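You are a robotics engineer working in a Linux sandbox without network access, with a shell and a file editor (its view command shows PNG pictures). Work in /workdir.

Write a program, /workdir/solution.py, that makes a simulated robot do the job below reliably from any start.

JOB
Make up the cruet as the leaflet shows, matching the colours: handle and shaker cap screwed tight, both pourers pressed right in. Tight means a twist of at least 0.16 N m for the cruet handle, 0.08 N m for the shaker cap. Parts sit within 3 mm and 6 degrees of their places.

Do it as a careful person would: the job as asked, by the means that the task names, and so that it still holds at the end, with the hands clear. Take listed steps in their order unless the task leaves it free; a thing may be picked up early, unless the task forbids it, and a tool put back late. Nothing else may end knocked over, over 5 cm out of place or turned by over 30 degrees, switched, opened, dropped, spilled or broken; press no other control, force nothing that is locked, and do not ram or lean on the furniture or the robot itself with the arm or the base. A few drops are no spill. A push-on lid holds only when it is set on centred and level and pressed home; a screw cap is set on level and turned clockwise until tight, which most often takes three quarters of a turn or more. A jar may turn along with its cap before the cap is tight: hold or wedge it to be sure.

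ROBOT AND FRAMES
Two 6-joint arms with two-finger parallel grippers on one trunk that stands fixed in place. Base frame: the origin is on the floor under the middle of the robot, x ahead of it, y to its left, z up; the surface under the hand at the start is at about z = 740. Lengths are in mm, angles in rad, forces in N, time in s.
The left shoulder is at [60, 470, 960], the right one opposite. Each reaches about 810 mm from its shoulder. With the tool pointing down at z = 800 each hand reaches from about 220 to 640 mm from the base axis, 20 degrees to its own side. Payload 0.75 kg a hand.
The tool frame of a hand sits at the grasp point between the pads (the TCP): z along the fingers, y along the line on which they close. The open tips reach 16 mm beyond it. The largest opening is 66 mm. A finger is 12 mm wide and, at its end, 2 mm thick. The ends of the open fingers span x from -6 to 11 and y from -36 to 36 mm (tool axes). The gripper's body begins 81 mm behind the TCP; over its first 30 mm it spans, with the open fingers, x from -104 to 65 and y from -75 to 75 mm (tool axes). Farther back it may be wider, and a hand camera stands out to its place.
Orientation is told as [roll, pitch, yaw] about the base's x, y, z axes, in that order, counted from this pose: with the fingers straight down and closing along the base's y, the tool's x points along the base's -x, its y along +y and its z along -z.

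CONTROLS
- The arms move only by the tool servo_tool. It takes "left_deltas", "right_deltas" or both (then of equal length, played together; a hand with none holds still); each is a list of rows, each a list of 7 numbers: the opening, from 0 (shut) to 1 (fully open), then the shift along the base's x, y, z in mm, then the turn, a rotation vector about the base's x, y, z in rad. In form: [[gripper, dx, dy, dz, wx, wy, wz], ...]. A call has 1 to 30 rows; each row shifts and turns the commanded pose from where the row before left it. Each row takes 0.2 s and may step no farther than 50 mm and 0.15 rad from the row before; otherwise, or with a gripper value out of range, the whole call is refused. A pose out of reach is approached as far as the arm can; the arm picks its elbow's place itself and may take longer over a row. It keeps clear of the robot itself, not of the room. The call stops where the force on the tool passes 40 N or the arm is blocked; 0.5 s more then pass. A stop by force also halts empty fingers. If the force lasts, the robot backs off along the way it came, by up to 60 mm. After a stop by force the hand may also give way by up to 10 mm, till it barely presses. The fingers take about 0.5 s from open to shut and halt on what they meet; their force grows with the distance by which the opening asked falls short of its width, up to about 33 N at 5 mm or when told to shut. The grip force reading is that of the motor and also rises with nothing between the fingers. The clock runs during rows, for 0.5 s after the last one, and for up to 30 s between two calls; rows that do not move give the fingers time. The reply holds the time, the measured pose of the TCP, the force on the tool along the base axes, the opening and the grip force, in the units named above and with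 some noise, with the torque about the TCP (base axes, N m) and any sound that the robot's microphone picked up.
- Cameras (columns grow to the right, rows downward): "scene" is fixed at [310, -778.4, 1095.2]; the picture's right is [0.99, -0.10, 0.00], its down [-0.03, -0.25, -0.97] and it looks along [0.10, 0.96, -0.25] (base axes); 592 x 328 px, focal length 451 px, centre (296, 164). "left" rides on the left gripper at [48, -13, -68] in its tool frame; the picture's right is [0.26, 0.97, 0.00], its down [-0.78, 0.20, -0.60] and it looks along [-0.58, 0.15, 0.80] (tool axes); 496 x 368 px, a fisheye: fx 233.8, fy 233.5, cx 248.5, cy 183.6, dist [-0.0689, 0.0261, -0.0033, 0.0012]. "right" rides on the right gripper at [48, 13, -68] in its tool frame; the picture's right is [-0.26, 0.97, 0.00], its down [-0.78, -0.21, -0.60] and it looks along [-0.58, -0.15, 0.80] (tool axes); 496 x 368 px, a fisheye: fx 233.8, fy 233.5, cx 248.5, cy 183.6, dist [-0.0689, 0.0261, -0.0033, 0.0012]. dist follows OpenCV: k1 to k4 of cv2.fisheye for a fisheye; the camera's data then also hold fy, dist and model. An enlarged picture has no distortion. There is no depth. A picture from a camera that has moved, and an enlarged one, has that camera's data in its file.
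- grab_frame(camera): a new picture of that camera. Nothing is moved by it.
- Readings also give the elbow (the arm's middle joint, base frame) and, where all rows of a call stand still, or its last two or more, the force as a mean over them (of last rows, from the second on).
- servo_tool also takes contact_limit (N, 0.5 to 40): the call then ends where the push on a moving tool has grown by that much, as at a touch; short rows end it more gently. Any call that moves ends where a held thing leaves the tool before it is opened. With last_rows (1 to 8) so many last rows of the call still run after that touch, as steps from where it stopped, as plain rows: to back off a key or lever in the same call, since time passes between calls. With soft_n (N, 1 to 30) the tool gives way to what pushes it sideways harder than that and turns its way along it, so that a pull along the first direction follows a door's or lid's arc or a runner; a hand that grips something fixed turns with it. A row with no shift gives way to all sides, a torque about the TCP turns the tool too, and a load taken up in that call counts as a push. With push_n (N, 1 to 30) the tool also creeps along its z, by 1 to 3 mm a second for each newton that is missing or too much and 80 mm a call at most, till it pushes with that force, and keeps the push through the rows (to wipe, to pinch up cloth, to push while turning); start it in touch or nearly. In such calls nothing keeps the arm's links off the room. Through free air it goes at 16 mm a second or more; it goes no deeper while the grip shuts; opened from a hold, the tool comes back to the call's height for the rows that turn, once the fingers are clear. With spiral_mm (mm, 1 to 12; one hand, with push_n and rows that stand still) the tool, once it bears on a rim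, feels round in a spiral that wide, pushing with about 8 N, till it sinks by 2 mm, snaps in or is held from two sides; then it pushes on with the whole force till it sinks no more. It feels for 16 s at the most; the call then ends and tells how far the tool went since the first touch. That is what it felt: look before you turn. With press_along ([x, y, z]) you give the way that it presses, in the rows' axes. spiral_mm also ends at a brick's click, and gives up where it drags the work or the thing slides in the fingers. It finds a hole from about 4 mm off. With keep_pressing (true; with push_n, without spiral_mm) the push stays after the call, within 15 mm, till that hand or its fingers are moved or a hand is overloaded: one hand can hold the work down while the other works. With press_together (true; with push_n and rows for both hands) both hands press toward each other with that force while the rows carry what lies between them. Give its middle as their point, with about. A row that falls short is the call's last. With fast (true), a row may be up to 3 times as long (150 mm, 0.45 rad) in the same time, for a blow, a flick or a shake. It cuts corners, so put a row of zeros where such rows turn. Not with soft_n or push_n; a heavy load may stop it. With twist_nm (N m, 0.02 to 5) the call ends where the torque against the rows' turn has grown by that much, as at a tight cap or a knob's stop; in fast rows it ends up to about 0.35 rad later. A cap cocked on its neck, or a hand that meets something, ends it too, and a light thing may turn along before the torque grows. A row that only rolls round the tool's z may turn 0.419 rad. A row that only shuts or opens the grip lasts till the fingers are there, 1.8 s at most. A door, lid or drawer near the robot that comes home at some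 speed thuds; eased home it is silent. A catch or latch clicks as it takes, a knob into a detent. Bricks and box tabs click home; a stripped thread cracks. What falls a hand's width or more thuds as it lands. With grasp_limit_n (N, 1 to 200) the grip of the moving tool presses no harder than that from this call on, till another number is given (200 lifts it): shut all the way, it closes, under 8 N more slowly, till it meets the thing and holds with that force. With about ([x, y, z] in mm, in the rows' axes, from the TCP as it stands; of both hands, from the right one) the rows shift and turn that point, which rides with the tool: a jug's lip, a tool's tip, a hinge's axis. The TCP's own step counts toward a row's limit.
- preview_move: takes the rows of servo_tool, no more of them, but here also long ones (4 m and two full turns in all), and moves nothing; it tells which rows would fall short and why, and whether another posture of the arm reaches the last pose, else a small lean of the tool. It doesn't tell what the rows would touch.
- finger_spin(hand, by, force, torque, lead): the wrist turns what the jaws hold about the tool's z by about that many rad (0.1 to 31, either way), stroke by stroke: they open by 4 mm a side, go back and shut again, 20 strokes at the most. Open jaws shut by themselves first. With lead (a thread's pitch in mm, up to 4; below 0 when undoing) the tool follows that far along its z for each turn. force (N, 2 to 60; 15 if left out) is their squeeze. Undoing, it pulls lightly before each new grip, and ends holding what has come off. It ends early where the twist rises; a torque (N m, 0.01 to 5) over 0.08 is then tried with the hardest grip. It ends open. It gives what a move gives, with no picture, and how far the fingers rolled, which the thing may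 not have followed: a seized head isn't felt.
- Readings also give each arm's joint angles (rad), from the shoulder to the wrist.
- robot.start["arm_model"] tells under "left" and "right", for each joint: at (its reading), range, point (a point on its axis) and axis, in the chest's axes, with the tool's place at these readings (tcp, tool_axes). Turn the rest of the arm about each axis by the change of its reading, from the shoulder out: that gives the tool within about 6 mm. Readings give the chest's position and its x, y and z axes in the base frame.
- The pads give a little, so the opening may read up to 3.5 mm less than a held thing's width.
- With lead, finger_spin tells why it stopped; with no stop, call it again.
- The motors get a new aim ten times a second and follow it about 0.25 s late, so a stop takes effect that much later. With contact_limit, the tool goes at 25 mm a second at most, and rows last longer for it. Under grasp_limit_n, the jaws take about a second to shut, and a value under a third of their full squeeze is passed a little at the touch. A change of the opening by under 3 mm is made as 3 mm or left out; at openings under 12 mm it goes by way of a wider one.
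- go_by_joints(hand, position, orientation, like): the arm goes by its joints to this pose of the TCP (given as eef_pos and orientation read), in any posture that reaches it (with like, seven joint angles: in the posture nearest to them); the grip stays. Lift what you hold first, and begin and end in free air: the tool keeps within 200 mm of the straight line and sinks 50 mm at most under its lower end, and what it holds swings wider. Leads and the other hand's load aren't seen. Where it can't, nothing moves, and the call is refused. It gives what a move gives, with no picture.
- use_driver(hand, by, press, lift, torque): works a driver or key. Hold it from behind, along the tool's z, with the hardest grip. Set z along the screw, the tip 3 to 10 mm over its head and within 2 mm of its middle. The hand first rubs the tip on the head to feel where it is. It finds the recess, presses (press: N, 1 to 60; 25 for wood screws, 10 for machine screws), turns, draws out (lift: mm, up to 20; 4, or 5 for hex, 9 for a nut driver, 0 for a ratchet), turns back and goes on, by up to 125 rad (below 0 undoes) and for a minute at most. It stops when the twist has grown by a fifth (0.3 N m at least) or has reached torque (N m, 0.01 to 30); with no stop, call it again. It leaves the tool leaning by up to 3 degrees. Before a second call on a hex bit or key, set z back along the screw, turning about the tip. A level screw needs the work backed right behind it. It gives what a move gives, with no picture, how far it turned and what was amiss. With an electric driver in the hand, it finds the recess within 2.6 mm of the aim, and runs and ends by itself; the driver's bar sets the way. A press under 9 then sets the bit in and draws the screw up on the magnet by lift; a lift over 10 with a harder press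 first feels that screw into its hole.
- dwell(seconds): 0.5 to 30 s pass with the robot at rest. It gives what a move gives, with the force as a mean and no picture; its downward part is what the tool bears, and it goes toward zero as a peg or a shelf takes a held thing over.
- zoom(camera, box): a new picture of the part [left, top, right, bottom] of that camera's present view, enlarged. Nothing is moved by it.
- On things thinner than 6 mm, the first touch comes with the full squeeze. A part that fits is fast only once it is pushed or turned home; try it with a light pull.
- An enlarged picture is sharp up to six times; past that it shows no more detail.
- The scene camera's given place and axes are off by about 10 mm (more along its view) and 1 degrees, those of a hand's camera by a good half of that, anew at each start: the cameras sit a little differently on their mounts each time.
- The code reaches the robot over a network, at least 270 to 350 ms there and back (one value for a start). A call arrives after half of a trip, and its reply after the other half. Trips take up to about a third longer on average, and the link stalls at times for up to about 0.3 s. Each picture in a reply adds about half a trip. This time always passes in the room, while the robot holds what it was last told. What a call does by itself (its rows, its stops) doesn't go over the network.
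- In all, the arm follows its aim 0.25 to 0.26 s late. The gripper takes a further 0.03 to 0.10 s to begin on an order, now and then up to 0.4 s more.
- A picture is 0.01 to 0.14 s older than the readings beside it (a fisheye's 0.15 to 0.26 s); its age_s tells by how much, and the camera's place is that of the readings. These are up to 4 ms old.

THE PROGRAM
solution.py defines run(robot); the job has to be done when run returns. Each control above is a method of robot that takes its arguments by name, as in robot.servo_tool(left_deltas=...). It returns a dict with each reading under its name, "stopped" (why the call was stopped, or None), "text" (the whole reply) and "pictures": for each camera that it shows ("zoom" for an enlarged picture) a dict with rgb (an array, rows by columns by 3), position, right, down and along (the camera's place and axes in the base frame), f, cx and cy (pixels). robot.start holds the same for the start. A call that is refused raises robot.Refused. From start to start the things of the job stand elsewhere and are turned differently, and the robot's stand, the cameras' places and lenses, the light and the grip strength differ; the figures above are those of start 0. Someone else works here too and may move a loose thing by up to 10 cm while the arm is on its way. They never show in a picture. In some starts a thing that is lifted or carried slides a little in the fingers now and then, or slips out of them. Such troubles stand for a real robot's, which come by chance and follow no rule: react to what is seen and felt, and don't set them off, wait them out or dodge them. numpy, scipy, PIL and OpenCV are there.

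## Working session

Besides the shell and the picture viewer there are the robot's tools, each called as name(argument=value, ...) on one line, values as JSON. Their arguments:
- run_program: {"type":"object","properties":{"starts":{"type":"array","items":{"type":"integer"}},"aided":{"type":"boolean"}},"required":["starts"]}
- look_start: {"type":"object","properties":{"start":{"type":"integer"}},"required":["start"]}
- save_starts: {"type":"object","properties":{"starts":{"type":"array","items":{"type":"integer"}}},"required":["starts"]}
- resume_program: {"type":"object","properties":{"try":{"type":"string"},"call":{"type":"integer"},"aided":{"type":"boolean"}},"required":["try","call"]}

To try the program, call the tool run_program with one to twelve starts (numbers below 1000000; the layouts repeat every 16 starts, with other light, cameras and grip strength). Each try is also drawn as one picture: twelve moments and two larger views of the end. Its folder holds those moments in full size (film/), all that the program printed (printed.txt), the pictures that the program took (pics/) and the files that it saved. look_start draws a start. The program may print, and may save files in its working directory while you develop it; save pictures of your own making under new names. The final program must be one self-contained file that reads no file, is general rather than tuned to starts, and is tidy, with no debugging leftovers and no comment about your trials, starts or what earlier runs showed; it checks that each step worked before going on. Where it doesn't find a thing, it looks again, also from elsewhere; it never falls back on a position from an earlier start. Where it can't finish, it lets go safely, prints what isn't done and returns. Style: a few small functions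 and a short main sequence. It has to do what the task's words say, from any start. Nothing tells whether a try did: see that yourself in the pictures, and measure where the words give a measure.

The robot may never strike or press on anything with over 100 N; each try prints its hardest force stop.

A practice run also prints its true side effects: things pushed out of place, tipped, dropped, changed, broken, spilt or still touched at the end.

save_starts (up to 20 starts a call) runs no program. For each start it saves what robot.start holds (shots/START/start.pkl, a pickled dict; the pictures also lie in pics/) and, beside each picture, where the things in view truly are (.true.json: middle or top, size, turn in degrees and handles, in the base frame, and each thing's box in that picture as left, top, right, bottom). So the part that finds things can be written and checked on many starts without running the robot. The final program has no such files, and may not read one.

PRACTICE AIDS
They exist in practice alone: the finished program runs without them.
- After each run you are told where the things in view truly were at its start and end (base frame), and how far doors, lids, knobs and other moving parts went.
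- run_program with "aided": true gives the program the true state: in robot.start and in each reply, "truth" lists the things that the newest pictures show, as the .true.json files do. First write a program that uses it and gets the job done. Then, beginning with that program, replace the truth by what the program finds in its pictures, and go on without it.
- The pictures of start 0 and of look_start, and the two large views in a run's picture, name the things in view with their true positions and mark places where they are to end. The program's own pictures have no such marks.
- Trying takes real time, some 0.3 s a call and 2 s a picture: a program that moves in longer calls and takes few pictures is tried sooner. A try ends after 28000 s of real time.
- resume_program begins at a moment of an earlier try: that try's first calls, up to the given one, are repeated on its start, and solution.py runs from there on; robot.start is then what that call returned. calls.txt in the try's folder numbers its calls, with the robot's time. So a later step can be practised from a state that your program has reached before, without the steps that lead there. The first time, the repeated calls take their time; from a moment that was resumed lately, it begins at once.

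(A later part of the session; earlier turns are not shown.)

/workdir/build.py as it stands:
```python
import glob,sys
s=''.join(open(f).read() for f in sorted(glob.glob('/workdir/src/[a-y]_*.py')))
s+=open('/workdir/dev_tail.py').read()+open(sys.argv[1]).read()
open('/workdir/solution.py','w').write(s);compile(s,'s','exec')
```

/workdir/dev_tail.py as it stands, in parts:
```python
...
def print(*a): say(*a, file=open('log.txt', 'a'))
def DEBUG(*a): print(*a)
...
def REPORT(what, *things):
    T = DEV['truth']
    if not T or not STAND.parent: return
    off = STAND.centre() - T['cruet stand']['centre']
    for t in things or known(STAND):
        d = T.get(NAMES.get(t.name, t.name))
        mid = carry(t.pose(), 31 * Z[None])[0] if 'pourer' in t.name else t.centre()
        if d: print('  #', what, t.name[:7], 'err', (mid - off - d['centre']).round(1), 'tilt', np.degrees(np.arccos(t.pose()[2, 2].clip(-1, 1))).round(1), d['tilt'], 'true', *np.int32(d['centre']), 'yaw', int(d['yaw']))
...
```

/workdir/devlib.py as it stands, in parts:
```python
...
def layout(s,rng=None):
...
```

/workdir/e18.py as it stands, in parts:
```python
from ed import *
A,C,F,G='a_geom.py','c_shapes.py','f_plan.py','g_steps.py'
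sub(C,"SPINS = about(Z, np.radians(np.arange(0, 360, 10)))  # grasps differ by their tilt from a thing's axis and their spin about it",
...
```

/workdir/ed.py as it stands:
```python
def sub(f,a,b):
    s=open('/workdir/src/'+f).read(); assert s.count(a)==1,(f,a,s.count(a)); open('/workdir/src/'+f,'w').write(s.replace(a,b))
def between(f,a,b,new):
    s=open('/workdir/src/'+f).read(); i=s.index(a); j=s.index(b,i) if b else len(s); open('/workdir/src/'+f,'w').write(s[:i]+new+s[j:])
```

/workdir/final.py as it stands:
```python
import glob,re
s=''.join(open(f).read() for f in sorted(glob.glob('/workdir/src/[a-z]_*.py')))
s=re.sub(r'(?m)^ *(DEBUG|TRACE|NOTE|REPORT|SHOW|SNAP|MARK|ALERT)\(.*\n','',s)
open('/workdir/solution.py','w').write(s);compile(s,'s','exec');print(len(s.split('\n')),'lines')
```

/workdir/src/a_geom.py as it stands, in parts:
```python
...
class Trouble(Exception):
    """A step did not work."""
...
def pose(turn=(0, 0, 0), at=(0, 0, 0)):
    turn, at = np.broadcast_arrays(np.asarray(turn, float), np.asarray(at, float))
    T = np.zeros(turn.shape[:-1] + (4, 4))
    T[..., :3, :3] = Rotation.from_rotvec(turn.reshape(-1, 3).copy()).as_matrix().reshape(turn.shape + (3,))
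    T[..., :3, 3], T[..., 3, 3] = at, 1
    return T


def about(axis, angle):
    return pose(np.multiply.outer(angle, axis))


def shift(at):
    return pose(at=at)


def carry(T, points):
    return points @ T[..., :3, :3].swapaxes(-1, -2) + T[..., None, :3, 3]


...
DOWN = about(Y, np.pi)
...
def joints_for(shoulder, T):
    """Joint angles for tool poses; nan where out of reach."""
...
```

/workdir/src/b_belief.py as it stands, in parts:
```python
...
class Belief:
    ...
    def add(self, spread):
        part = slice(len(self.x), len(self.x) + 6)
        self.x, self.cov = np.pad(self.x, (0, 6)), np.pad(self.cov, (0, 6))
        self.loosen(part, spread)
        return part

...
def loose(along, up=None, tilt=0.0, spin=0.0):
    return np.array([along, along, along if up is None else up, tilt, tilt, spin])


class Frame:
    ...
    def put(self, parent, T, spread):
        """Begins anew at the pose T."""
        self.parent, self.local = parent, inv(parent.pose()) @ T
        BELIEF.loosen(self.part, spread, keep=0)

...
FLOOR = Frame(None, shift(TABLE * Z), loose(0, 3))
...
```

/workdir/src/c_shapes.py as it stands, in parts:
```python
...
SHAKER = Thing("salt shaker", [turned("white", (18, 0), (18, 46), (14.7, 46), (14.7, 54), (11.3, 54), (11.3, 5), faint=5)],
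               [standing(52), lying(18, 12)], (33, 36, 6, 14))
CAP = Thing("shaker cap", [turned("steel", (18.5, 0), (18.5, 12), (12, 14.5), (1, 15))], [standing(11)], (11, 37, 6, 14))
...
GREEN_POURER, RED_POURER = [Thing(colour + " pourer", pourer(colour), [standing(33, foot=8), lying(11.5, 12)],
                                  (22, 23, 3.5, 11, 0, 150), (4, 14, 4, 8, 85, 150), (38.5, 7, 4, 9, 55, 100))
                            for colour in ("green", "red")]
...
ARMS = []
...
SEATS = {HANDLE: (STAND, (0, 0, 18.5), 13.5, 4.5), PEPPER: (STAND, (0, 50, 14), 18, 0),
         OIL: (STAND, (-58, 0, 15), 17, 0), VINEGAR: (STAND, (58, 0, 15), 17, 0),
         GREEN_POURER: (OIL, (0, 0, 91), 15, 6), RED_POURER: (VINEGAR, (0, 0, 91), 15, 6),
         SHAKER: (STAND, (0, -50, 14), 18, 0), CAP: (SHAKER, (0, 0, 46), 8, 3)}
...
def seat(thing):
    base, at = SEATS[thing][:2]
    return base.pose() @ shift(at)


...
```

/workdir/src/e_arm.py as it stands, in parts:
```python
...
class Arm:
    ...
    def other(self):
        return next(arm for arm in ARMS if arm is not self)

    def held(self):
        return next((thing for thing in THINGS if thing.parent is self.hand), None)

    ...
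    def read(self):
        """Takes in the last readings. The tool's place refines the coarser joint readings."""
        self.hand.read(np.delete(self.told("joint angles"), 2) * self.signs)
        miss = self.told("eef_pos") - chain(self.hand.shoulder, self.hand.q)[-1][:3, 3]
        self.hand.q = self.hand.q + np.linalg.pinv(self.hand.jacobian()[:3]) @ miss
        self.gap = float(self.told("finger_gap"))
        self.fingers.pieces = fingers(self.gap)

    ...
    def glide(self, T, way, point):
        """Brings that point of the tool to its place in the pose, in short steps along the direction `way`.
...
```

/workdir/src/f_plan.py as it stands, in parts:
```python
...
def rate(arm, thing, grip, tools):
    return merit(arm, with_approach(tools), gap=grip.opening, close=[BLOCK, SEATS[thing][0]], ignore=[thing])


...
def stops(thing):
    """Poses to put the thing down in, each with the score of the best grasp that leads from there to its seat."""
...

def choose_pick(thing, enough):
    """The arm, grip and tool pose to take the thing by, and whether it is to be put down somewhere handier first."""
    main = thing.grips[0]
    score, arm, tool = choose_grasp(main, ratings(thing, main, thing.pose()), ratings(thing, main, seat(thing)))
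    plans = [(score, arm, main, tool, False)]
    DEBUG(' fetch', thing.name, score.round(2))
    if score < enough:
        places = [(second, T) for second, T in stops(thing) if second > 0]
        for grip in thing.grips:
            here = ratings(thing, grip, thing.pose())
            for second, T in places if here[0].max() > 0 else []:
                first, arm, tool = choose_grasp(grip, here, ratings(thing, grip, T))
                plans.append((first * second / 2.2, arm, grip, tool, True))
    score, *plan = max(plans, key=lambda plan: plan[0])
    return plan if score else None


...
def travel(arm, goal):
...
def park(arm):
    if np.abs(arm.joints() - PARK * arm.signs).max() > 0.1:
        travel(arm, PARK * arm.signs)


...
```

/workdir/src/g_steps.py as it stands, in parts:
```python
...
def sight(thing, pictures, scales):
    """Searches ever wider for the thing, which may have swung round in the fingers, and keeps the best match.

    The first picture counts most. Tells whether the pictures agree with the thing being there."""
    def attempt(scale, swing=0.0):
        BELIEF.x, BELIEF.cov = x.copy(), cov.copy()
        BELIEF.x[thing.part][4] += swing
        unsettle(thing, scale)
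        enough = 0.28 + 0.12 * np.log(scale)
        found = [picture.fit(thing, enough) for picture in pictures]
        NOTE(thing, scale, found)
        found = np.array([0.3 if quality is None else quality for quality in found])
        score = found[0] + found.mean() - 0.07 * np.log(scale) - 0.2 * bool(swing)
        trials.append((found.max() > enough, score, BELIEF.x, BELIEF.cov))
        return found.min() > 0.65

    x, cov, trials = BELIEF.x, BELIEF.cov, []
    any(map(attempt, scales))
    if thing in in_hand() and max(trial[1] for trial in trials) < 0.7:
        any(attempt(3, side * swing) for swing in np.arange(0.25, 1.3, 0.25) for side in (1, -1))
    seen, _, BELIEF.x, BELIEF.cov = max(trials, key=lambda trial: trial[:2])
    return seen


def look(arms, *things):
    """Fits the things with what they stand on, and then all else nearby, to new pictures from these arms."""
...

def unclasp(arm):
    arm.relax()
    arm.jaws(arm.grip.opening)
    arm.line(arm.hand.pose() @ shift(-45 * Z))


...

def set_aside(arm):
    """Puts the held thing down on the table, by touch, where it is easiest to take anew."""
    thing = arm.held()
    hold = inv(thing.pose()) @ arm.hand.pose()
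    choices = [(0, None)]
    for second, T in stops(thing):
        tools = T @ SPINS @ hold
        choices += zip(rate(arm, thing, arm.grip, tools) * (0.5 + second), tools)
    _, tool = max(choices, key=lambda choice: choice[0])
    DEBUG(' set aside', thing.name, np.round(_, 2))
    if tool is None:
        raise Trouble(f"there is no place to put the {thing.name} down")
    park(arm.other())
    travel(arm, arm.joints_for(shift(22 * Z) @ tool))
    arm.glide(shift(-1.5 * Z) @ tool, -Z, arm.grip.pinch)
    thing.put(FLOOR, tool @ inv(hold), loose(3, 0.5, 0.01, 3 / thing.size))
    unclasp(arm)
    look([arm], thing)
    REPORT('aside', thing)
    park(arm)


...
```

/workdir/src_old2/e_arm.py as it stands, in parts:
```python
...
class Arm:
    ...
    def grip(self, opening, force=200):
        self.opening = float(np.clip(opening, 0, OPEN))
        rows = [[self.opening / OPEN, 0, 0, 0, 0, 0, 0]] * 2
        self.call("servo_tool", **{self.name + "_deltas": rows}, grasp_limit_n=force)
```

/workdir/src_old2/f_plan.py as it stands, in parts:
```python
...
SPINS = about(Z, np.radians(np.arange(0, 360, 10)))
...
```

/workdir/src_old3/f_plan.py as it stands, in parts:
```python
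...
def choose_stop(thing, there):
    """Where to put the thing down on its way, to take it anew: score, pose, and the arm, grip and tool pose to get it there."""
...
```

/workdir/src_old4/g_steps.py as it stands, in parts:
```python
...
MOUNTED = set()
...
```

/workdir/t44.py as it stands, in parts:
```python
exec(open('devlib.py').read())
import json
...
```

```bash
cd /workdir; cat > e19.py <<'E'
from ed import *
sub('g_steps.py','''        found = np.array([0.3 if quality is None else quality for quality in found])''','''        found = np.array([0.36 if quality is None else quality for quality in found])''')
sub('g_steps.py','''    The first picture counts most. Tells whether the pictures agree with the thing being there."""''','''    The first picture counts most; being hidden passes as a fair match. Tells whether the pictures agree with it."""''')
between('g_steps.py','def set_aside(arm):','    unclasp(arm)\n    look([arm], thing)\n    REPORT(\'aside\'','''def set_aside(arm):
    """Puts the held thing down on the table, by touch."""
    thing, (tool, T) = arm.held(), choose_stop(arm)
    park(arm.other())
    travel(arm, arm.joints_for(shift(22 * Z) @ tool))
    arm.glide(shift(-1.5 * Z) @ tool, -Z, arm.grip.pinch)
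    thing.put(FLOOR, T, loose(3, 0.5, 0.01, 3 / thing.size))
''')
sub('f_plan.py','def choose_pick(thing, enough):','''def choose_stop(arm):
    """The tool pose that puts the held thing where it is easiest to take anew, and the pose it will rest in.

    If it can't be put down level as it is held, it goes down at the least slant that will do."""
    thing = arm.held()
    hold, places = inv(thing.pose()) @ arm.hand.pose(), stops(thing)
    for slant in (0, 0.2, 0.45, 0.8):
        choices = [(0, None, None)]
        for (second, T), lean in itertools.product(places, {slant, -slant}):
            slanted = T @ about(Y, lean)
            sunk = carry(T, thing.skin)[:, 2].min() - carry(slanted, thing.skin)[:, 2].min()
            tools = shift(sunk * Z) @ slanted @ SPINS @ hold
            choices += zip(rate(arm, thing, arm.grip, tools) * (0.5 + second), tools, T @ SPINS)
        score, tool, T = max(choices, key=lambda choice: choice[0])
        DEBUG(' set aside', thing.name, slant, np.round(score, 2))
        if score:
            return tool, T
    raise Trouble(f"there is no place to put the {thing.name} down")


def choose_pick(thing, enough):''')
E
python3 e19.py; cat > t45.py <<'E'
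exec(open('devlib.py').read())
T=layout(6)
for t in list(SEATS)[:5]: t.put(SEATS[t][0],seat(t),loose(0));MOUNTED.add(t)
arm=ARMS[1]
for t,gi,tilts in ((RED_POURER,2,(-55,-20,10,170,-150)),(SHAKER,0,(0,60,130)),(CAP,0,(0,60,100,140))):
  for tl in tilts:
    g=arm.grip=t.grips[gi];old=t.parent,t.local
    G=shift(g.waist)@about(Y,np.radians(tl))@DOWN@shift(-g.pinch)
    t.put(arm.hand,arm.hand.pose()@inv(G),loose(0));t0=time.time()
    try: tool,P=choose_stop(arm);print(t.name,tl,tool[:3,2].round(2),P[:3,3].round(),carry(tool@inv(G),t.skin)[:,2].min().round(1),round(time.time()-t0))
    except Trouble as e: print(tl,e)
    t.parent,t.local=old
E
time python3 t45.py; cat m1.py; cat dev_tail.py
```

```text
 set aside red pourer 0 3.33
red pourer -55 [ 0.29 -0.5  -0.82] [ 404. -199.  752.] 740.0 11
 set aside red pourer 0 0
 set aside red pourer 0.2 0
 set aside red pourer 0.45 3.33
red pourer -20 [ 0.35 -0.6  -0.72] [ 404. -199.  752.] 740.0 14
 set aside red pourer 0 0
 set aside red pourer 0.2 0
 set aside red pourer 0.45 3.33
red pourer 10 [ 0.55 -0.66 -0.51] [ 404. -199.  752.] 740.2 14
 set aside red pourer 0 0
 set aside red pourer 0.2 0
 set aside red pourer 0.45 3.33
red pourer 170 [-0.3   0.79 -0.53] [ 404. -199.  752.] 740.0 14
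 set aside red pourer 0 0
 set aside red pourer 0.2 3.33
red pourer -150 [-0.37  0.65 -0.66] [ 404. -199.  752.] 740.0 14
 set aside salt shaker 0 3.4
salt shaker 0 [ 0. -0. -1.] [340. -88. 740.] 740.0 31
 set aside salt shaker 0 3.21
salt shaker 60 [-0.25  0.43 -0.87] [ 446. -113.  758.] 740.0 31
 set aside salt shaker 0 3.21
salt shaker 130 [ 0.21 -0.62 -0.75] [ 302. -113.  758.] 740.0 33
 set aside shaker cap 0 3.7
shaker cap 0 [ 0. -0. -1.] [280.  -4. 740.] 740.0 21
 set aside shaker cap 0 0
 set aside shaker cap 0.2 3.54
shaker cap 60 [-0.7   0.3  -0.65] [268. -76. 740.] 740.2 20
 set aside shaker cap 0 0
 set aside shaker cap 0.2 0
 set aside shaker cap 0.45 0
 set aside shaker cap 0.8 0
100 there is no place to put the shaker cap down
 set aside shaker cap 0 0
 set aside shaker cap 0.2 0
 set aside shaker cap 0.45 0
 set aside shaker cap 0.8 0
140 there is no place to put the shaker cap down
def main():
    assemble()
    retire()
    say('left:', [t.name for t in still_to_do()], 'calls', DEV['calls'])
def run(robot):
    START(robot)
    GUARD(main)

# ================= development only
import pickle, os, time
np.set_printoptions(linewidth=200, suppress=True)
DEV = dict(calls=0, pic=0, truth={}, t=0)
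NAMES = {'stand': 'cruet stand', 'parts block': 'cruet parts block', 'handle': 'cruet handle'}
say = print
def print(*a): say(*a, file=open('log.txt', 'a'))
def DEBUG(*a): print(*a)
def TRUE(*names):
    if not DEV["truth"]: return ""
    ARMS[0].robot.grab_frame(camera='scene'); T = DEV['truth']
    return ' '.join('%s %s y%d t%d' % (n[:5], np.int32(T[n]['centre']), T[n]['yaw'], T[n]['tilt']) for n in names)
class Spy:
    def __init__(s, r): s.r, s.start, s.Refused = r, r.start, r.Refused
    def __getattr__(s, name):
        def f(**k):
            DEV['calls'] += 1
            out = getattr(s.r, name)(**k)
            DEV['t'] = out.get('t', DEV['t']); DEV['last'] = out
            for t in out.get('truth') or []: DEV['truth'][t['name']] = t
            for line in out['text'].split('\n'):
                if any(w in line.lower() for w in ('sound', 'heard', 'microph', 'click', 'thud', 'crack')): print('  !!', DEV['calls'], line[:200])
            if out.get('stopped'): print('  STOP', DEV['calls'], out['stopped'])
            return out
        return f
def REPORT(what, *things):
    T = DEV['truth']
    if not T or not STAND.parent: return
    off = STAND.centre() - T['cruet stand']['centre']
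    for t in things or known(STAND):
        d = T.get(NAMES.get(t.name, t.name))
        mid = carry(t.pose(), 31 * Z[None])[0] if 'pourer' in t.name else t.centre()
        if d: print('  #', what, t.name[:7], 'err', (mid - off - d['centre']).round(1), 'tilt', np.degrees(np.arccos(t.pose()[2, 2].clip(-1, 1))).round(1), d['tilt'], 'true', *np.int32(d['centre']), 'yaw', int(d['yaw']))
NOTES = []
def TRACE(*a): open('trace.txt', 'a').write(' '.join(map(str, (DEV['calls'],) + a)) + '\n')
def NOTE(t, scale, found): NOTES.append('%s%s %s' % (t.name[:7].replace(' ', ''), '' if scale == 1 else '*%d' % scale, '/'.join('-' if q is None else '%.2f' % q for q in found)))
def SHOW(pics, things):
    print('  look', DEV['calls'], ' '.join(NOTES)); NOTES.clear()
    for k, pic in enumerate(pics):
        im = cv2.resize((255 * (pic.shot['rgb'] / 255) ** .7).astype(np.uint8), None, fx=2, fy=2, interpolation=cv2.INTER_CUBIC)
        for t in things:
            u, n, f = pic.outline(t)
            if len(u):
                g, s = pic.edges(u, n, 1.5)
                for a, b, c in zip(u, g, s): cv2.circle(im, tuple((a * 2).astype(int)), 1, (255, 255, 0) if abs(b) < .8 and c > .4 else (255, 0, 255), -1)
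        cv2.imwrite('look%03d_%d.jpg' % (DEV['calls'], k), im[..., ::-1])
def objects(): return [BELIEF, FLOOR, ROOM, *THINGS] + [g for t in THINGS for g in t.grips] + [o for a in ARMS for o in (a, a.hand, a.camera, a.fingers)]
def STATE(room=True):
    O = objects()
    return [{k: (('ref', O.index(v)) if any(v is o for o in O) else None if isinstance(v, Grip) else v) for k, v in o.__dict__.items() if k not in ('robot', 'reply', 'pieces', 'bulk', 'rests', 'skin', 'grips', 'tools', 'width', 'waist', 'pinch', 'hub', 'tilts', 'fine') and not (k == 'opening' and isinstance(o, Grip)) and (room or k != 'clutter')} for o in O]
def SETSTATE(state):
    O = objects()
    for o, d in zip(O, state):
        o.__dict__.update({k: (O[v[1]] if isinstance(v, tuple) and v[:1] == ('ref',) else v) for k, v in d.items()})
    for a in ARMS: a.fingers.pieces = fingers(a.gap)
def MARK(name):
    pickle.dump((STATE(), DEV['calls'], DEV['truth'], [t.name for t in MOUNTED]), open('mark%03d.pkl' % DEV['calls'], 'wb'))
    print('MARK', name, 'call', DEV['calls'], 't', DEV['t'])
def SNAP(pics, things):
    pickle.dump((STATE(False), [(ARMS.index(p.arm), p.q, p.shot) for p in pics], [THINGS.index(t) for t in things], DEV['truth']), open('snap%03d.pkl' % DEV['calls'], 'wb'))
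def RESTORE(path):
    state, DEV['calls'], DEV['truth'], *done = pickle.load(open(path, 'rb')); SETSTATE(state)
    MOUNTED.update(t for t in THINGS if done and t.name in done[0]); CAPTIVE.update(t for t in MOUNTED if t in FASTEN)
    for a in ARMS: a.read()
def START(robot, path=None):
    robot = Spy(robot)
    if path and 'left' not in robot.start.get('pictures', {}) or path and 'right' not in robot.start['pictures']:
        robot.start = dict(robot.start, pictures=pickle.load(open('/workdir/shots/0/start.pkl', 'rb'))['pictures'])
    ARMS[:] = [Arm(robot, 'left', 1), Arm(robot, 'right', -1)]
    if path: RESTORE(path)
    return robot
def ALERT(trouble):
    say('!', DEV['calls'], trouble); MARK('trouble')
def GUARD(f):
    import traceback
    t0 = time.time()
    try: f()
    except Exception as e:
        print(traceback.format_exc()); say('FAILED', DEV['calls'], repr(e), traceback.extract_tb(e.__traceback__)[-1][1:3])
    say('real', int(time.time() - t0), 'cpu', int(time.process_time()))
real	4m3.565s
user	3m47.158s
sys	0m14.126s
```

```bash
cd /workdir; python3 final.py && python3 lint.py && cp solution.py final_v2.py; python3 build.py m1.py
```

```text
1620 lines
big place 36
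unused _eye in outline
big fit 36
unused attr align
unused attr edges
unused attr bias
```

run_program(starts=[149,150,151,154,158,166,147,145,148,159,144,157], aided=true)

```text
start 149: the program ran to its end; ended at 1796 s after 970 calls; force stops 0; side effects: none; picture: runs/050_start149/film.png
truly, at the start (base frame, mm): cruet stand middle [398.0, 75.0, 756.0], turned -90.0 degrees; oil bottle middle [553.0, 236.0, 793.0], turned -75.0 degrees; vinegar bottle middle [259.0, -110.0, 793.0], turned 12.0 degrees; salt shaker middle [444.0, 262.0, 767.0], turned -128.0 degrees; pepper pot middle [398.0, -200.0, 769.0], turned -91.0 degrees; cruet handle middle [561.0, 85.0, 826.0], turned 87.0 degrees; green pourer middle [564.0, 144.0, 779.0], turned -93.0 degrees; red pourer middle [499.0, -102.0, 751.0], turned -110.0 degrees; shaker cap middle [339.0, 243.0, 747.0], turned 79.0 degrees; cruet parts block middle [561.0, 85.0, 751.0], turned -93.0 degrees; burner bar middle [533.0, -208.0, 775.0], turned -90.0 degrees; burner bar middle [533.0, -242.0, 775.0], turned -90.0 degrees; burner bar middle [533.0, -276.0, 775.0], turned -90.0 degrees; slotted block middle [533.0, -242.0, 751.0], turned -90.0 degrees; cruet leaflet middle [729.0, 75.0, 873.0], turned -96.0 degrees; thumb nut middle [648.0, -225.0, 747.0], turned 90.0 degrees
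truly, at the end (base frame, mm): cruet stand middle [391.0, 85.0, 756.0], turned -87.0 degrees; oil bottle middle [387.0, 142.0, 807.0], turned -81.0 degrees; vinegar bottle middle [393.0, 27.0, 807.0], turned -109.0 degrees; salt shaker middle [341.0, 81.0, 781.0], turned -51.0 degrees; pepper pot middle [440.0, 89.0, 783.0], turned -87.0 degrees; cruet handle middle [391.0, 85.0, 839.0], turned 21.0 degrees; green pourer middle [387.0, 142.0, 876.0], turned -148.0 degrees; red pourer middle [393.0, 27.0, 877.0], turned -91.0 degrees; shaker cap middle [341.0, 81.0, 808.0], turned -75.0 degrees; burner bar middle [533.0, -276.0, 775.0], turned -90.0 degrees; burner bar middle [533.0, -242.0, 775.0], turned -90.0 degrees; burner frame middle [555.0, -450.0, 794.0], turned -90.0 degrees; burner bar middle [533.0, -208.0, 775.0], turned -90.0 degrees; slotted block middle [533.0, -242.0, 751.0], turned -90.0 degrees
! 353 the vinegar bottle slipped out of the fingers
left: [] calls 970
real 2547 cpu 157

start 150: the program ran to its end; ended at 1878 s after 978 calls; force stops 0; side effects: none; picture: runs/050_start150/film.png
truly, at the start (base frame, mm): cruet stand middle [448.0, 75.0, 756.0], turned -90.0 degrees; oil bottle middle [490.0, 249.0, 793.0], turned -106.0 degrees; vinegar bottle middle [497.0, -157.0, 793.0], turned -104.0 degrees; salt shaker middle [396.0, 248.0, 767.0], turned 116.0 degrees; pepper pot middle [294.0, -75.0, 769.0], turned -142.0 degrees; cruet handle middle [593.0, 75.0, 826.0], turned 90.0 degrees; green pourer middle [615.0, 207.0, 751.0], turned -133.0 degrees; red pourer middle [559.0, 0.0, 751.0], turned 21.0 degrees; shaker cap middle [285.0, 97.0, 747.0], turned 95.0 degrees; cruet parts block middle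 [593.0, 75.0, 751.0], turned -90.0 degrees; burner bar middle [583.0, -208.0, 775.0], turned -90.0 degrees; burner bar middle [583.0, -242.0, 775.0], turned -90.0 degrees; burner bar middle [583.0, -276.0, 775.0], turned -90.0 degrees; slotted block middle [583.0, -242.0, 751.0], turned -90.0 degrees
truly, at the end (base frame, mm): cruet stand middle [446.0, 76.0, 756.0], turned -91.0 degrees; oil bottle middle [448.0, 133.0, 807.0], turned -115.0 degrees; vinegar bottle middle [444.0, 17.0, 807.0], turned -139.0 degrees; salt shaker middle [396.0, 77.0, 781.0], turned -153.0 degrees; pepper pot middle [497.0, 74.0, 783.0], turned -123.0 degrees; cruet handle middle [446.0, 76.0, 839.0], turned 14.0 degrees; green pourer middle [448.0, 133.0, 876.0], turned 49.0 degrees; red pourer middle [445.0, 17.0, 876.0], turned 80.0 degrees; shaker cap middle [396.0, 77.0, 808.0], turned 154.0 degrees; burner bar middle [583.0, -276.0, 775.0], turned -90.0 degrees; burner bar middle [583.0, -242.0, 775.0], turned -90.0 degrees; burner frame middle [605.0, -450.0, 794.0], turned -90.0 degrees
left: [] calls 978
real 2672 cpu 176

start 151: the program ran to its end; ended at 1896 s after 1025 calls; force stops 0; side effects: none; picture: runs/050_start151/film.png
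truly, at the start (base frame, mm): cruet stand middle [384.0, 32.0, 756.0], turned -89.0 degrees; oil bottle middle [411.0, 209.0, 793.0], turned 51.0 degrees; vinegar bottle middle [463.0, -123.0, 793.0], turned -129.0 degrees; salt shaker middle [334.0, 227.0, 767.0], turned 91.0 degrees; pepper pot middle [299.0, -170.0, 769.0], turned 139.0 degrees; cruet handle middle [544.0, 75.0, 826.0], turned 92.0 degrees; green pourer middle [502.0, 131.0, 751.0], turned 148.0 degrees; red pourer middle [560.0, -154.0, 751.0], turned 82.0 degrees; shaker cap middle [263.0, 190.0, 747.0], turned 91.0 degrees; burner bar middle [533.0, -258.0, 775.0], turned -90.0 degrees; burner bar middle [533.0, -292.0, 775.0], turned -90.0 degrees; burner bar middle [533.0, -326.0, 775.0], turned -90.0 degrees; slotted block middle [533.0, -292.0, 751.0], turned -90.0 degrees; cruet parts block middle [544.0, 75.0, 751.0], turned -88.0 degrees
truly, at the end (base frame, mm): cruet stand middle [377.0, 42.0, 756.0], turned -89.0 degrees; oil bottle middle [376.0, 100.0, 807.0], turned 32.0 degrees; vinegar bottle middle [377.0, -17.0, 807.0], turned -118.0 degrees; salt shaker middle [327.0, 41.0, 781.0], turned 13.0 degrees; pepper pot middle [427.0, 43.0, 783.0], turned 99.0 degrees; cruet handle middle [377.0, 42.0, 839.0], turned 20.0 degrees; green pourer middle [376.0, 100.0, 876.0], turned 46.0 degrees; red pourer middle [377.0, -17.0, 876.0], turned -89.0 degrees; shaker cap middle [327.0, 41.0, 808.0], turned 43.0 degrees; burner bar middle [533.0, -326.0, 775.0], turned -90.0 degrees; burner bar middle [533.0, -292.0, 775.0], turned -90.0 degrees; burner bar middle [533.0, -258.0, 775.0], turned -90.0 degrees; slotted block middle [533.0, -292.0, 751.0], turned -90.0 degrees;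 burner frame middle [555.0, -500.0, 794.0], turned -90.0 degrees
left: [] calls 1025
real 2717 cpu 191

start 154: the program ran to its end; ended at 1873 s after 1046 calls; force stops 0; side effects: none; picture: runs/050_start154/film.png
truly, at the start (base frame, mm): cruet stand middle [448.0, 25.0, 756.0], turned -90.0 degrees; oil bottle middle [318.0, 91.0, 793.0], turned -147.0 degrees; vinegar bottle middle [485.0, -128.0, 793.0], turned 38.0 degrees; salt shaker middle [456.0, 214.0, 767.0], turned 79.0 degrees; pepper pot middle [394.0, -151.0, 769.0], turned -10.0 degrees; cruet handle middle [597.0, 119.0, 826.0], turned 100.0 degrees; green pourer middle [586.0, 178.0, 779.0], turned -80.0 degrees; red pourer middle [585.0, -133.0, 751.0], turned 5.0 degrees; shaker cap middle [358.0, 221.0, 747.0], turned 57.0 degrees; cruet parts block middle [597.0, 119.0, 751.0], turned -80.0 degrees
truly, at the end (base frame, mm): cruet stand middle [434.0, 42.0, 756.0], turned -84.0 degrees; oil bottle middle [427.0, 99.0, 807.0], turned -142.0 degrees; vinegar bottle middle [441.0, -15.0, 807.0], turned 6.0 degrees; salt shaker middle [383.0, 37.0, 781.0], turned 167.0 degrees; pepper pot middle [483.0, 47.0, 783.0], turned -44.0 degrees; cruet handle middle [434.0, 42.0, 839.0], turned 66.0 degrees; green pourer middle [428.0, 99.0, 876.0], turned 147.0 degrees; red pourer middle [441.0, -15.0, 876.0], turned -95.0 degrees; shaker cap middle [383.0, 37.0, 808.0], turned -107.0 degrees; burner bar middle [583.0, -326.0, 775.0], turned -90.0 degrees; burner bar middle [583.0, -292.0, 775.0], turned -90.0 degrees; burner bar middle [583.0, -258.0, 775.0], turned -90.0 degrees; slotted block middle [583.0, -292.0, 751.0], turned -90.0 degrees
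left: [] calls 1046
real 2655 cpu 166

start 158: the program ran to its end; ended at 1792 s after 966 calls; force stops 0; side effects: none; picture: runs/050_start158/film.png
truly, at the start (base frame, mm): cruet stand middle [386.0, 113.0, 756.0], turned -93.0 degrees; oil bottle middle [579.0, 308.0, 793.0], turned -3.0 degrees; vinegar bottle middle [351.0, -137.0, 793.0], turned 83.0 degrees; salt shaker middle [409.0, 318.0, 767.0], turned 36.0 degrees; pepper pot middle [327.0, -28.0, 769.0], turned -145.0 degrees; cruet handle middle [603.0, 83.0, 752.0], turned 176.0 degrees; green pourer middle [535.0, 187.0, 779.0], turned -83.0 degrees; red pourer middle [557.0, -37.0, 751.0], turned -90.0 degrees; shaker cap middle [278.0, 264.0, 747.0], turned 75.0 degrees; burner bar middle [533.0, -158.0, 775.0], turned -90.0 degrees; burner bar middle [533.0, -192.0, 775.0], turned -90.0 degrees; burner bar middle [533.0, -226.0, 775.0], turned -90.0 degrees; slotted block middle [533.0, -192.0, 751.0], turned -90.0 degrees; cruet parts block middle [543.0, 128.0, 751.0], turned -83.0 degrees; thumb nut middle [648.0, -175.0, 747.0], turned 90.0 degrees; thumb nut middle [648.0, -235.0, 747.0], turned 90.0 degrees
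truly, at the end (base frame, mm): cruet stand middle [386.0, 118.0, 756.0], turned -88.0 degrees; oil bottle middle [385.0, 176.0, 807.0], turned -5.0 degrees; vinegar bottle middle [389.0, 59.0, 807.0], turned -24.0 degrees; salt shaker middle [336.0, 115.0, 781.0], turned 76.0 degrees; pepper pot middle [437.0, 118.0, 783.0], turned -144.0 degrees; cruet handle middle [386.0, 118.0, 839.0], turned -16.0 degrees; green pourer middle [385.0, 176.0, 877.0], turned -99.0 degrees; red pourer middle [389.0, 59.0, 876.0], turned -96.0 degrees; shaker cap middle [336.0, 115.0, 808.0], turned -115.0 degrees; burner frame middle [555.0, -400.0, 794.0], turned -90.0 degrees; burner bar middle [533.0, -226.0, 775.0], turned -90.0 degrees; burner bar middle [533.0, -192.0, 775.0], turned -90.0 degrees; burner bar middle [533.0, -574.0, 775.0], turned -90.0 degrees; burner bar middle [533.0, -158.0, 775.0], turned -90.0 degrees; slotted block middle [533.0, -192.0, 751.0], turned -90.0 degrees
left: [] calls 966
real 2571 cpu 172

start 166: the program ran to its end; ended at 1916 s after 1050 calls; force stops 0; side effects: none; picture: runs/050_start166/film.png
truly, at the start (base frame, mm): cruet stand middle [448.0, 75.0, 756.0], turned -90.0 degrees; oil bottle middle [490.0, 249.0, 793.0], turned -106.0 degrees; vinegar bottle middle [497.0, -157.0, 793.0], turned -104.0 degrees; salt shaker middle [396.0, 248.0, 767.0], turned 116.0 degrees; pepper pot middle [294.0, -75.0, 769.0], turned -142.0 degrees; cruet handle middle [593.0, 75.0, 826.0], turned 90.0 degrees; green pourer middle [615.0, 206.0, 751.0], turned -133.0 degrees; red pourer middle [559.0, 0.0, 751.0], turned 21.0 degrees; shaker cap middle [285.0, 97.0, 747.0], turned 95.0 degrees; cruet parts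 block middle [593.0, 75.0, 751.0], turned -90.0 degrees; burner bar middle [583.0, -208.0, 775.0], turned -90.0 degrees; burner bar middle [583.0, -242.0, 775.0], turned -90.0 degrees
truly, at the end (base frame, mm): cruet stand middle [433.0, 89.0, 756.0], turned -91.0 degrees; oil bottle middle [433.0, 147.0, 807.0], turned -113.0 degrees; vinegar bottle middle [433.0, 31.0, 807.0], turned -154.0 degrees; salt shaker middle [383.0, 89.0, 781.0], turned 76.0 degrees; pepper pot middle [482.0, 88.0, 783.0], turned -123.0 degrees; cruet handle middle [433.0, 89.0, 839.0], turned 127.0 degrees; green pourer middle [433.0, 147.0, 876.0], turned 41.0 degrees; red pourer middle [433.0, 31.0, 876.0], turned -175.0 degrees; shaker cap middle [383.0, 89.0, 808.0], turned 2.0 degrees; burner bar middle [583.0, -276.0, 775.0], turned -90.0 degrees; burner bar middle [583.0, -242.0, 775.0], turned -90.0 degrees; burner frame middle [605.0, -450.0, 794.0], turned -90.0 degrees
left: [] calls 1050
real 2720 cpu 191

start 147: the program ran to its end; ended at 2696 s after 1380 calls; force stops 0; side effects: none; picture: runs/050_start147/film.png
truly, at the start (base frame, mm): cruet stand middle [353.0, 10.0, 756.0], turned -84.0 degrees; oil bottle middle [408.0, 198.0, 793.0], turned 103.0 degrees; vinegar bottle middle [501.0, -148.0, 793.0], turned 77.0 degrees; salt shaker middle [329.0, 230.0, 767.0], turned 165.0 degrees; pepper pot middle [482.0, -66.0, 769.0], turned 33.0 degrees; cruet handle middle [522.0, 74.0, 826.0], turned 103.0 degrees; green pourer middle [525.0, 176.0, 751.0], turned 95.0 degrees; red pourer middle [554.0, -79.0, 751.0], turned 84.0 degrees; shaker cap middle [261.0, 159.0, 747.0], turned -176.0 degrees; cruet parts block middle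 [522.0, 74.0, 751.0], turned -77.0 degrees; burner bar middle [533.0, -258.0, 775.0], turned -90.0 degrees; burner bar middle [533.0, -292.0, 775.0], turned -90.0 degrees; burner bar middle [533.0, -326.0, 775.0], turned -90.0 degrees; slotted block middle [533.0, -292.0, 751.0], turned -90.0 degrees; cruet leaflet middle [720.0, 18.0, 873.0], turned -85.0 degrees
truly, at the end (base frame, mm): cruet stand middle [349.0, -4.0, 756.0], turned -94.0 degrees; oil bottle middle [353.0, 54.0, 807.0], turned 74.0 degrees; vinegar bottle middle [346.0, -62.0, 807.0], turned 82.0 degrees; salt shaker middle [298.0, -1.0, 781.0], turned 179.0 degrees; pepper pot middle [398.0, -7.0, 783.0], turned 47.0 degrees; cruet handle middle [349.0, -4.0, 839.0], turned -115.0 degrees; red pourer middle [346.0, -63.0, 876.0], turned -172.0 degrees; shaker cap middle [298.0, -1.0, 808.0], turned -117.0 degrees; burner bar middle [533.0, -326.0, 775.0], turned -90.0 degrees; burner bar middle [533.0, -292.0, 775.0], turned -90.0 degrees; burner bar middle [533.0, -258.0, 775.0], turned -90.0 degrees; slotted block middle [533.0, -292.0, 751.0], turned -90.0 degrees; burner frame middle [555.0, -500.0, 794.0], turned -90.0 degrees
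! 50 the handle slipped out of the fingers
! 138 no hand can bring the handle to its place
! 168 no hand can bring the handle to its place
! 675 the green pourer isn't where it was
! 1058 the shaker cap isn't where it was
left: [] calls 1380
real 3477 cpu 318

start 145: the program ran to its end; ended at 1769 s after 1002 calls; force stops 0; side effects: none; picture: runs/050_start145/film.png
truly, at the start (base frame, mm): cruet stand middle [351.0, 85.0, 756.0], turned -97.0 degrees; oil bottle middle [481.0, 235.0, 793.0], turned 90.0 degrees; vinegar bottle middle [412.0, -128.0, 793.0], turned -18.0 degrees; salt shaker middle [402.0, 271.0, 767.0], turned -80.0 degrees; pepper pot middle [539.0, -120.0, 769.0], turned 74.0 degrees; cruet handle middle [543.0, 75.0, 826.0], turned 90.0 degrees; green pourer middle [565.0, 216.0, 751.0], turned -118.0 degrees; red pourer middle [485.0, 76.0, 751.0], turned 164.0 degrees; shaker cap middle [277.0, 248.0, 747.0], turned 85.0 degrees; burner bar middle [533.0, -208.0, 775.0], turned -90.0 degrees; burner bar middle [533.0, -242.0, 775.0], turned -90.0 degrees; slotted block middle [533.0, -242.0, 751.0], turned -90.0 degrees; burner bar middle [533.0, -276.0, 775.0], turned -90.0 degrees; cruet parts block middle [543.0, 75.0, 751.0], turned -90.0 degrees; thumb nut middle [648.0, -225.0, 747.0], turned 90.0 degrees; cruet leaflet middle [725.0, 83.0, 873.0], turned -86.0 degrees
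truly, at the end (base frame, mm): cruet stand middle [349.0, 92.0, 756.0], turned -95.0 degrees; oil bottle middle [353.0, 150.0, 807.0], turned 75.0 degrees; vinegar bottle middle [344.0, 35.0, 807.0], turned -12.0 degrees; salt shaker middle [300.0, 96.0, 781.0], turned -81.0 degrees; pepper pot middle [399.0, 88.0, 783.0], turned -170.0 degrees; cruet handle middle [349.0, 92.0, 839.0], turned -19.0 degrees; green pourer middle [353.0, 150.0, 876.0], turned 36.0 degrees; red pourer middle [343.0, 35.0, 876.0], turned -171.0 degrees; shaker cap middle [300.0, 96.0, 808.0], turned 36.0 degrees; burner bar middle [533.0, -276.0, 775.0], turned -90.0 degrees; burner bar middle [533.0, -242.0, 775.0], turned -90.0 degrees; burner frame middle [555.0, -450.0, 794.0], turned -90.0 degrees; burner bar middle [533.0, -208.0, 775.0], turned -90.0 degrees; slotted block middle [533.0, -242.0, 751.0], turned -90.0 degrees
left: [] calls 1002
real 2544 cpu 155

start 148: the program ran to its end; ended at 1993 s after 1048 calls; force stops 0; side effects: none; picture: runs/050_start148/film.png
truly, at the start (base frame, mm): cruet stand middle [440.0, 23.0, 756.0], turned -87.0 degrees; oil bottle middle [488.0, 221.0, 793.0], turned -74.0 degrees; vinegar bottle middle [481.0, -196.0, 793.0], turned -173.0 degrees; salt shaker middle [314.0, 85.0, 767.0], turned -75.0 degrees; pepper pot middle [395.0, -189.0, 769.0], turned -67.0 degrees; cruet handle middle [542.0, 76.0, 753.0], turned -87.0 degrees; green pourer middle [613.0, 145.0, 751.0], turned -145.0 degrees; red pourer middle [622.0, -95.0, 751.0], turned -82.0 degrees; shaker cap middle [333.0, 186.0, 747.0], turned 107.0 degrees; burner bar middle [583.0, -258.0, 775.0], turned -90.0 degrees; burner bar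 middle [583.0, -292.0, 775.0], turned -90.0 degrees; cruet parts block middle [599.0, 1.0, 751.0], turned -91.0 degrees; slotted block middle [583.0, -292.0, 751.0], turned -90.0 degrees; burner bar middle [583.0, -326.0, 775.0], turned -90.0 degrees
truly, at the end (base frame, mm): cruet stand middle [430.0, 51.0, 756.0], turned -84.0 degrees; oil bottle middle [425.0, 108.0, 807.0], turned -86.0 degrees; vinegar bottle middle [437.0, -6.0, 807.0], turned 139.0 degrees; salt shaker middle [380.0, 46.0, 781.0], turned -68.0 degrees; pepper pot middle [481.0, 57.0, 783.0], turned -82.0 degrees; cruet handle middle [430.0, 51.0, 839.0], turned 179.0 degrees; green pourer middle [425.0, 108.0, 876.0], turned 70.0 degrees; red pourer middle [437.0, -6.0, 876.0], turned -115.0 degrees; shaker cap middle [380.0, 46.0, 808.0], turned -97.0 degrees; burner bar middle [583.0, -326.0, 775.0], turned -90.0 degrees; burner bar middle [583.0, -292.0, 775.0], turned -90.0 degrees; burner bar middle [583.0, -258.0, 775.0], turned -90.0 degrees; slotted block middle [583.0, -292.0, 751.0], turned -90.0 degrees
left: [] calls 1048
real 2740 cpu 190

start 159: the program ran to its end; ended at 1925 s after 1120 calls; force stops 0; side effects: none; picture: runs/050_start159/film.png
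truly, at the start (base frame, mm): cruet stand middle [442.0, 29.0, 756.0], turned -83.0 degrees; oil bottle middle [589.0, 192.0, 793.0], turned -89.0 degrees; vinegar bottle middle [524.0, -178.0, 793.0], turned 1.0 degrees; salt shaker middle [405.0, 178.0, 767.0], turned 177.0 degrees; pepper pot middle [406.0, -181.0, 769.0], turned -30.0 degrees; cruet handle middle [593.0, 22.0, 826.0], turned 96.0 degrees; green pourer middle [509.0, 185.0, 751.0], turned -84.0 degrees; red pourer middle [610.0, -74.0, 751.0], turned -105.0 degrees; shaker cap middle [291.0, 89.0, 747.0], turned 103.0 degrees; burner bar middle [583.0, -258.0, 775.0], turned -90.0 degrees; burner bar middle [583.0, -292.0, 775.0], turned -90.0 degrees; burner bar middle [583.0, -326.0, 775.0], turned -90.0 degrees; cruet parts block middle [593.0, 22.0, 751.0], turned -84.0 degrees; slotted block middle [583.0, -292.0, 751.0], turned -90.0 degrees
truly, at the end (base frame, mm): cruet stand middle [420.0, 10.0, 756.0], turned -76.0 degrees; oil bottle middle [405.0, 66.0, 807.0], turned -122.0 degrees; vinegar bottle middle [435.0, -45.0, 807.0], turned 5.0 degrees; salt shaker middle [372.0, -3.0, 781.0], turned -72.0 degrees; cruet handle middle [420.0, 10.0, 839.0], turned 59.0 degrees; green pourer middle [405.0, 66.0, 877.0], turned 62.0 degrees; red pourer middle [435.0, -45.0, 876.0], turned 161.0 degrees; shaker cap middle [372.0, -3.0, 808.0], turned 14.0 degrees; burner bar middle [583.0, -326.0, 775.0], turned -90.0 degrees; burner bar middle [583.0, -292.0, 775.0], turned -90.0 degrees; burner bar middle [583.0, -258.0, 775.0], turned -90.0 degrees
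left: [] calls 1120
real 2706 cpu 185

start 144: the program ran to its end; ended at 2211 s after 1179 calls; force stops 0; side effects: none; picture: runs/050_start144/film.png
truly, at the start (base frame, mm): cruet stand middle [460.0, 23.0, 756.0], turned -89.0 degrees; oil bottle middle [465.0, 197.0, 793.0], turned 21.0 degrees; vinegar bottle middle [369.0, -204.0, 793.0], turned -140.0 degrees; salt shaker middle [398.0, 200.0, 767.0], turned -84.0 degrees; pepper pot middle [473.0, -201.0, 769.0], turned -108.0 degrees; cruet handle middle [593.0, 25.0, 826.0], turned 90.0 degrees; green pourer middle [607.0, 204.0, 751.0], turned 176.0 degrees; red pourer middle [607.0, -108.0, 751.0], turned 88.0 degrees; shaker cap middle [340.0, 141.0, 747.0], turned 75.0 degrees; cruet parts block middle [593.0, 25.0, 751.0], turned -90.0 degrees; burner bar middle [583.0, -258.0, 775.0], turned -90.0 degrees; burner bar middle [583.0, -292.0, 775.0], turned -90.0 degrees; burner bar middle [583.0, -326.0, 775.0], turned -90.0 degrees; slotted block middle [583.0, -292.0, 751.0], turned -90.0 degrees
truly, at the end (base frame, mm): cruet stand middle [448.0, 46.0, 756.0], turned -74.0 degrees; oil bottle middle [432.0, 102.0, 807.0], turned 7.0 degrees; vinegar bottle middle [464.0, -10.0, 807.0], turned 119.0 degrees; salt shaker middle [399.0, 32.0, 781.0], turned -117.0 degrees; pepper pot middle [496.0, 58.0, 783.0], turned -82.0 degrees; cruet handle middle [448.0, 46.0, 839.0], turned 126.0 degrees; green pourer middle [432.0, 102.0, 876.0], turned 58.0 degrees; red pourer middle [464.0, -10.0, 877.0], turned -86.0 degrees; shaker cap middle [399.0, 32.0, 808.0], turned -157.0 degrees; burner bar middle [583.0, -326.0, 775.0], turned -90.0 degrees; burner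 bar middle [583.0, -292.0, 775.0], turned -90.0 degrees; burner bar middle [583.0, -258.0, 775.0], turned -90.0 degrees
left: [] calls 1179
real 3095 cpu 302

start 157: the program ran to its end; ended at 1783 s after 817 calls; force stops 0; side effects: none; picture: runs/050_start157/film.png
truly, at the start (base frame, mm): cruet stand middle [366.0, 126.0, 756.0], turned -91.0 degrees; oil bottle middle [466.0, 307.0, 793.0], turned -8.0 degrees; vinegar bottle middle [527.0, -76.0, 793.0], turned 149.0 degrees; salt shaker middle [338.0, 269.0, 767.0], turned 41.0 degrees; pepper pot middle [415.0, -62.0, 769.0], turned -10.0 degrees; cruet handle middle [526.0, 115.0, 826.0], turned 88.0 degrees; green pourer middle [570.0, 269.0, 751.0], turned 31.0 degrees; red pourer middle [524.0, 55.0, 779.0], turned -92.0 degrees; shaker cap middle [245.0, 254.0, 747.0], turned 109.0 degrees; burner bar middle [533.0, -158.0, 775.0], turned -90.0 degrees; cruet parts block middle [526.0, 115.0, 751.0], turned -92.0 degrees; burner bar middle [533.0, -192.0, 775.0], turned -90.0 degrees; burner bar middle [533.0, -226.0, 775.0], turned -90.0 degrees; slotted block middle [533.0, -192.0, 751.0], turned -90.0 degrees; thumb nut middle [648.0, -175.0, 747.0], turned 90.0 degrees
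truly, at the end (base frame, mm): cruet stand middle [362.0, 128.0, 756.0], turned -93.0 degrees; oil bottle middle [365.0, 185.0, 807.0], turned -32.0 degrees; vinegar bottle middle [360.0, 69.0, 807.0], turned -176.0 degrees; salt shaker middle [292.0, 334.0, 758.0], turned 32.0 degrees; pepper pot middle [411.0, 126.0, 783.0], turned -53.0 degrees; cruet handle middle [362.0, 128.0, 839.0], turned -13.0 degrees; green pourer middle [365.0, 185.0, 876.0], turned 40.0 degrees; red pourer middle [360.0, 69.0, 876.0], turned -24.0 degrees; shaker cap middle [245.0, 254.0, 747.0], turned 109.0 degrees; burner frame middle [555.0, -400.0, 794.0], turned -90.0 degrees; burner bar middle [533.0, -226.0, 775.0], turned -90.0 degrees; burner bar middle [533.0, -192.0, 775.0], turned -90.0 degrees; burner bar middle [533.0, -574.0, 775.0], turned -90.0 degrees
! 228 the pepper pot isn't where it was
! 617 the salt shaker slipped out of the fingers
! 674 the salt shaker isn't where it was
! 715 the salt shaker isn't where it was
! 776 the salt shaker isn't where it was
! 815 the salt shaker isn't where it was
left: ['salt shaker', 'shaker cap'] calls 817
real 2578 cpu 343
```

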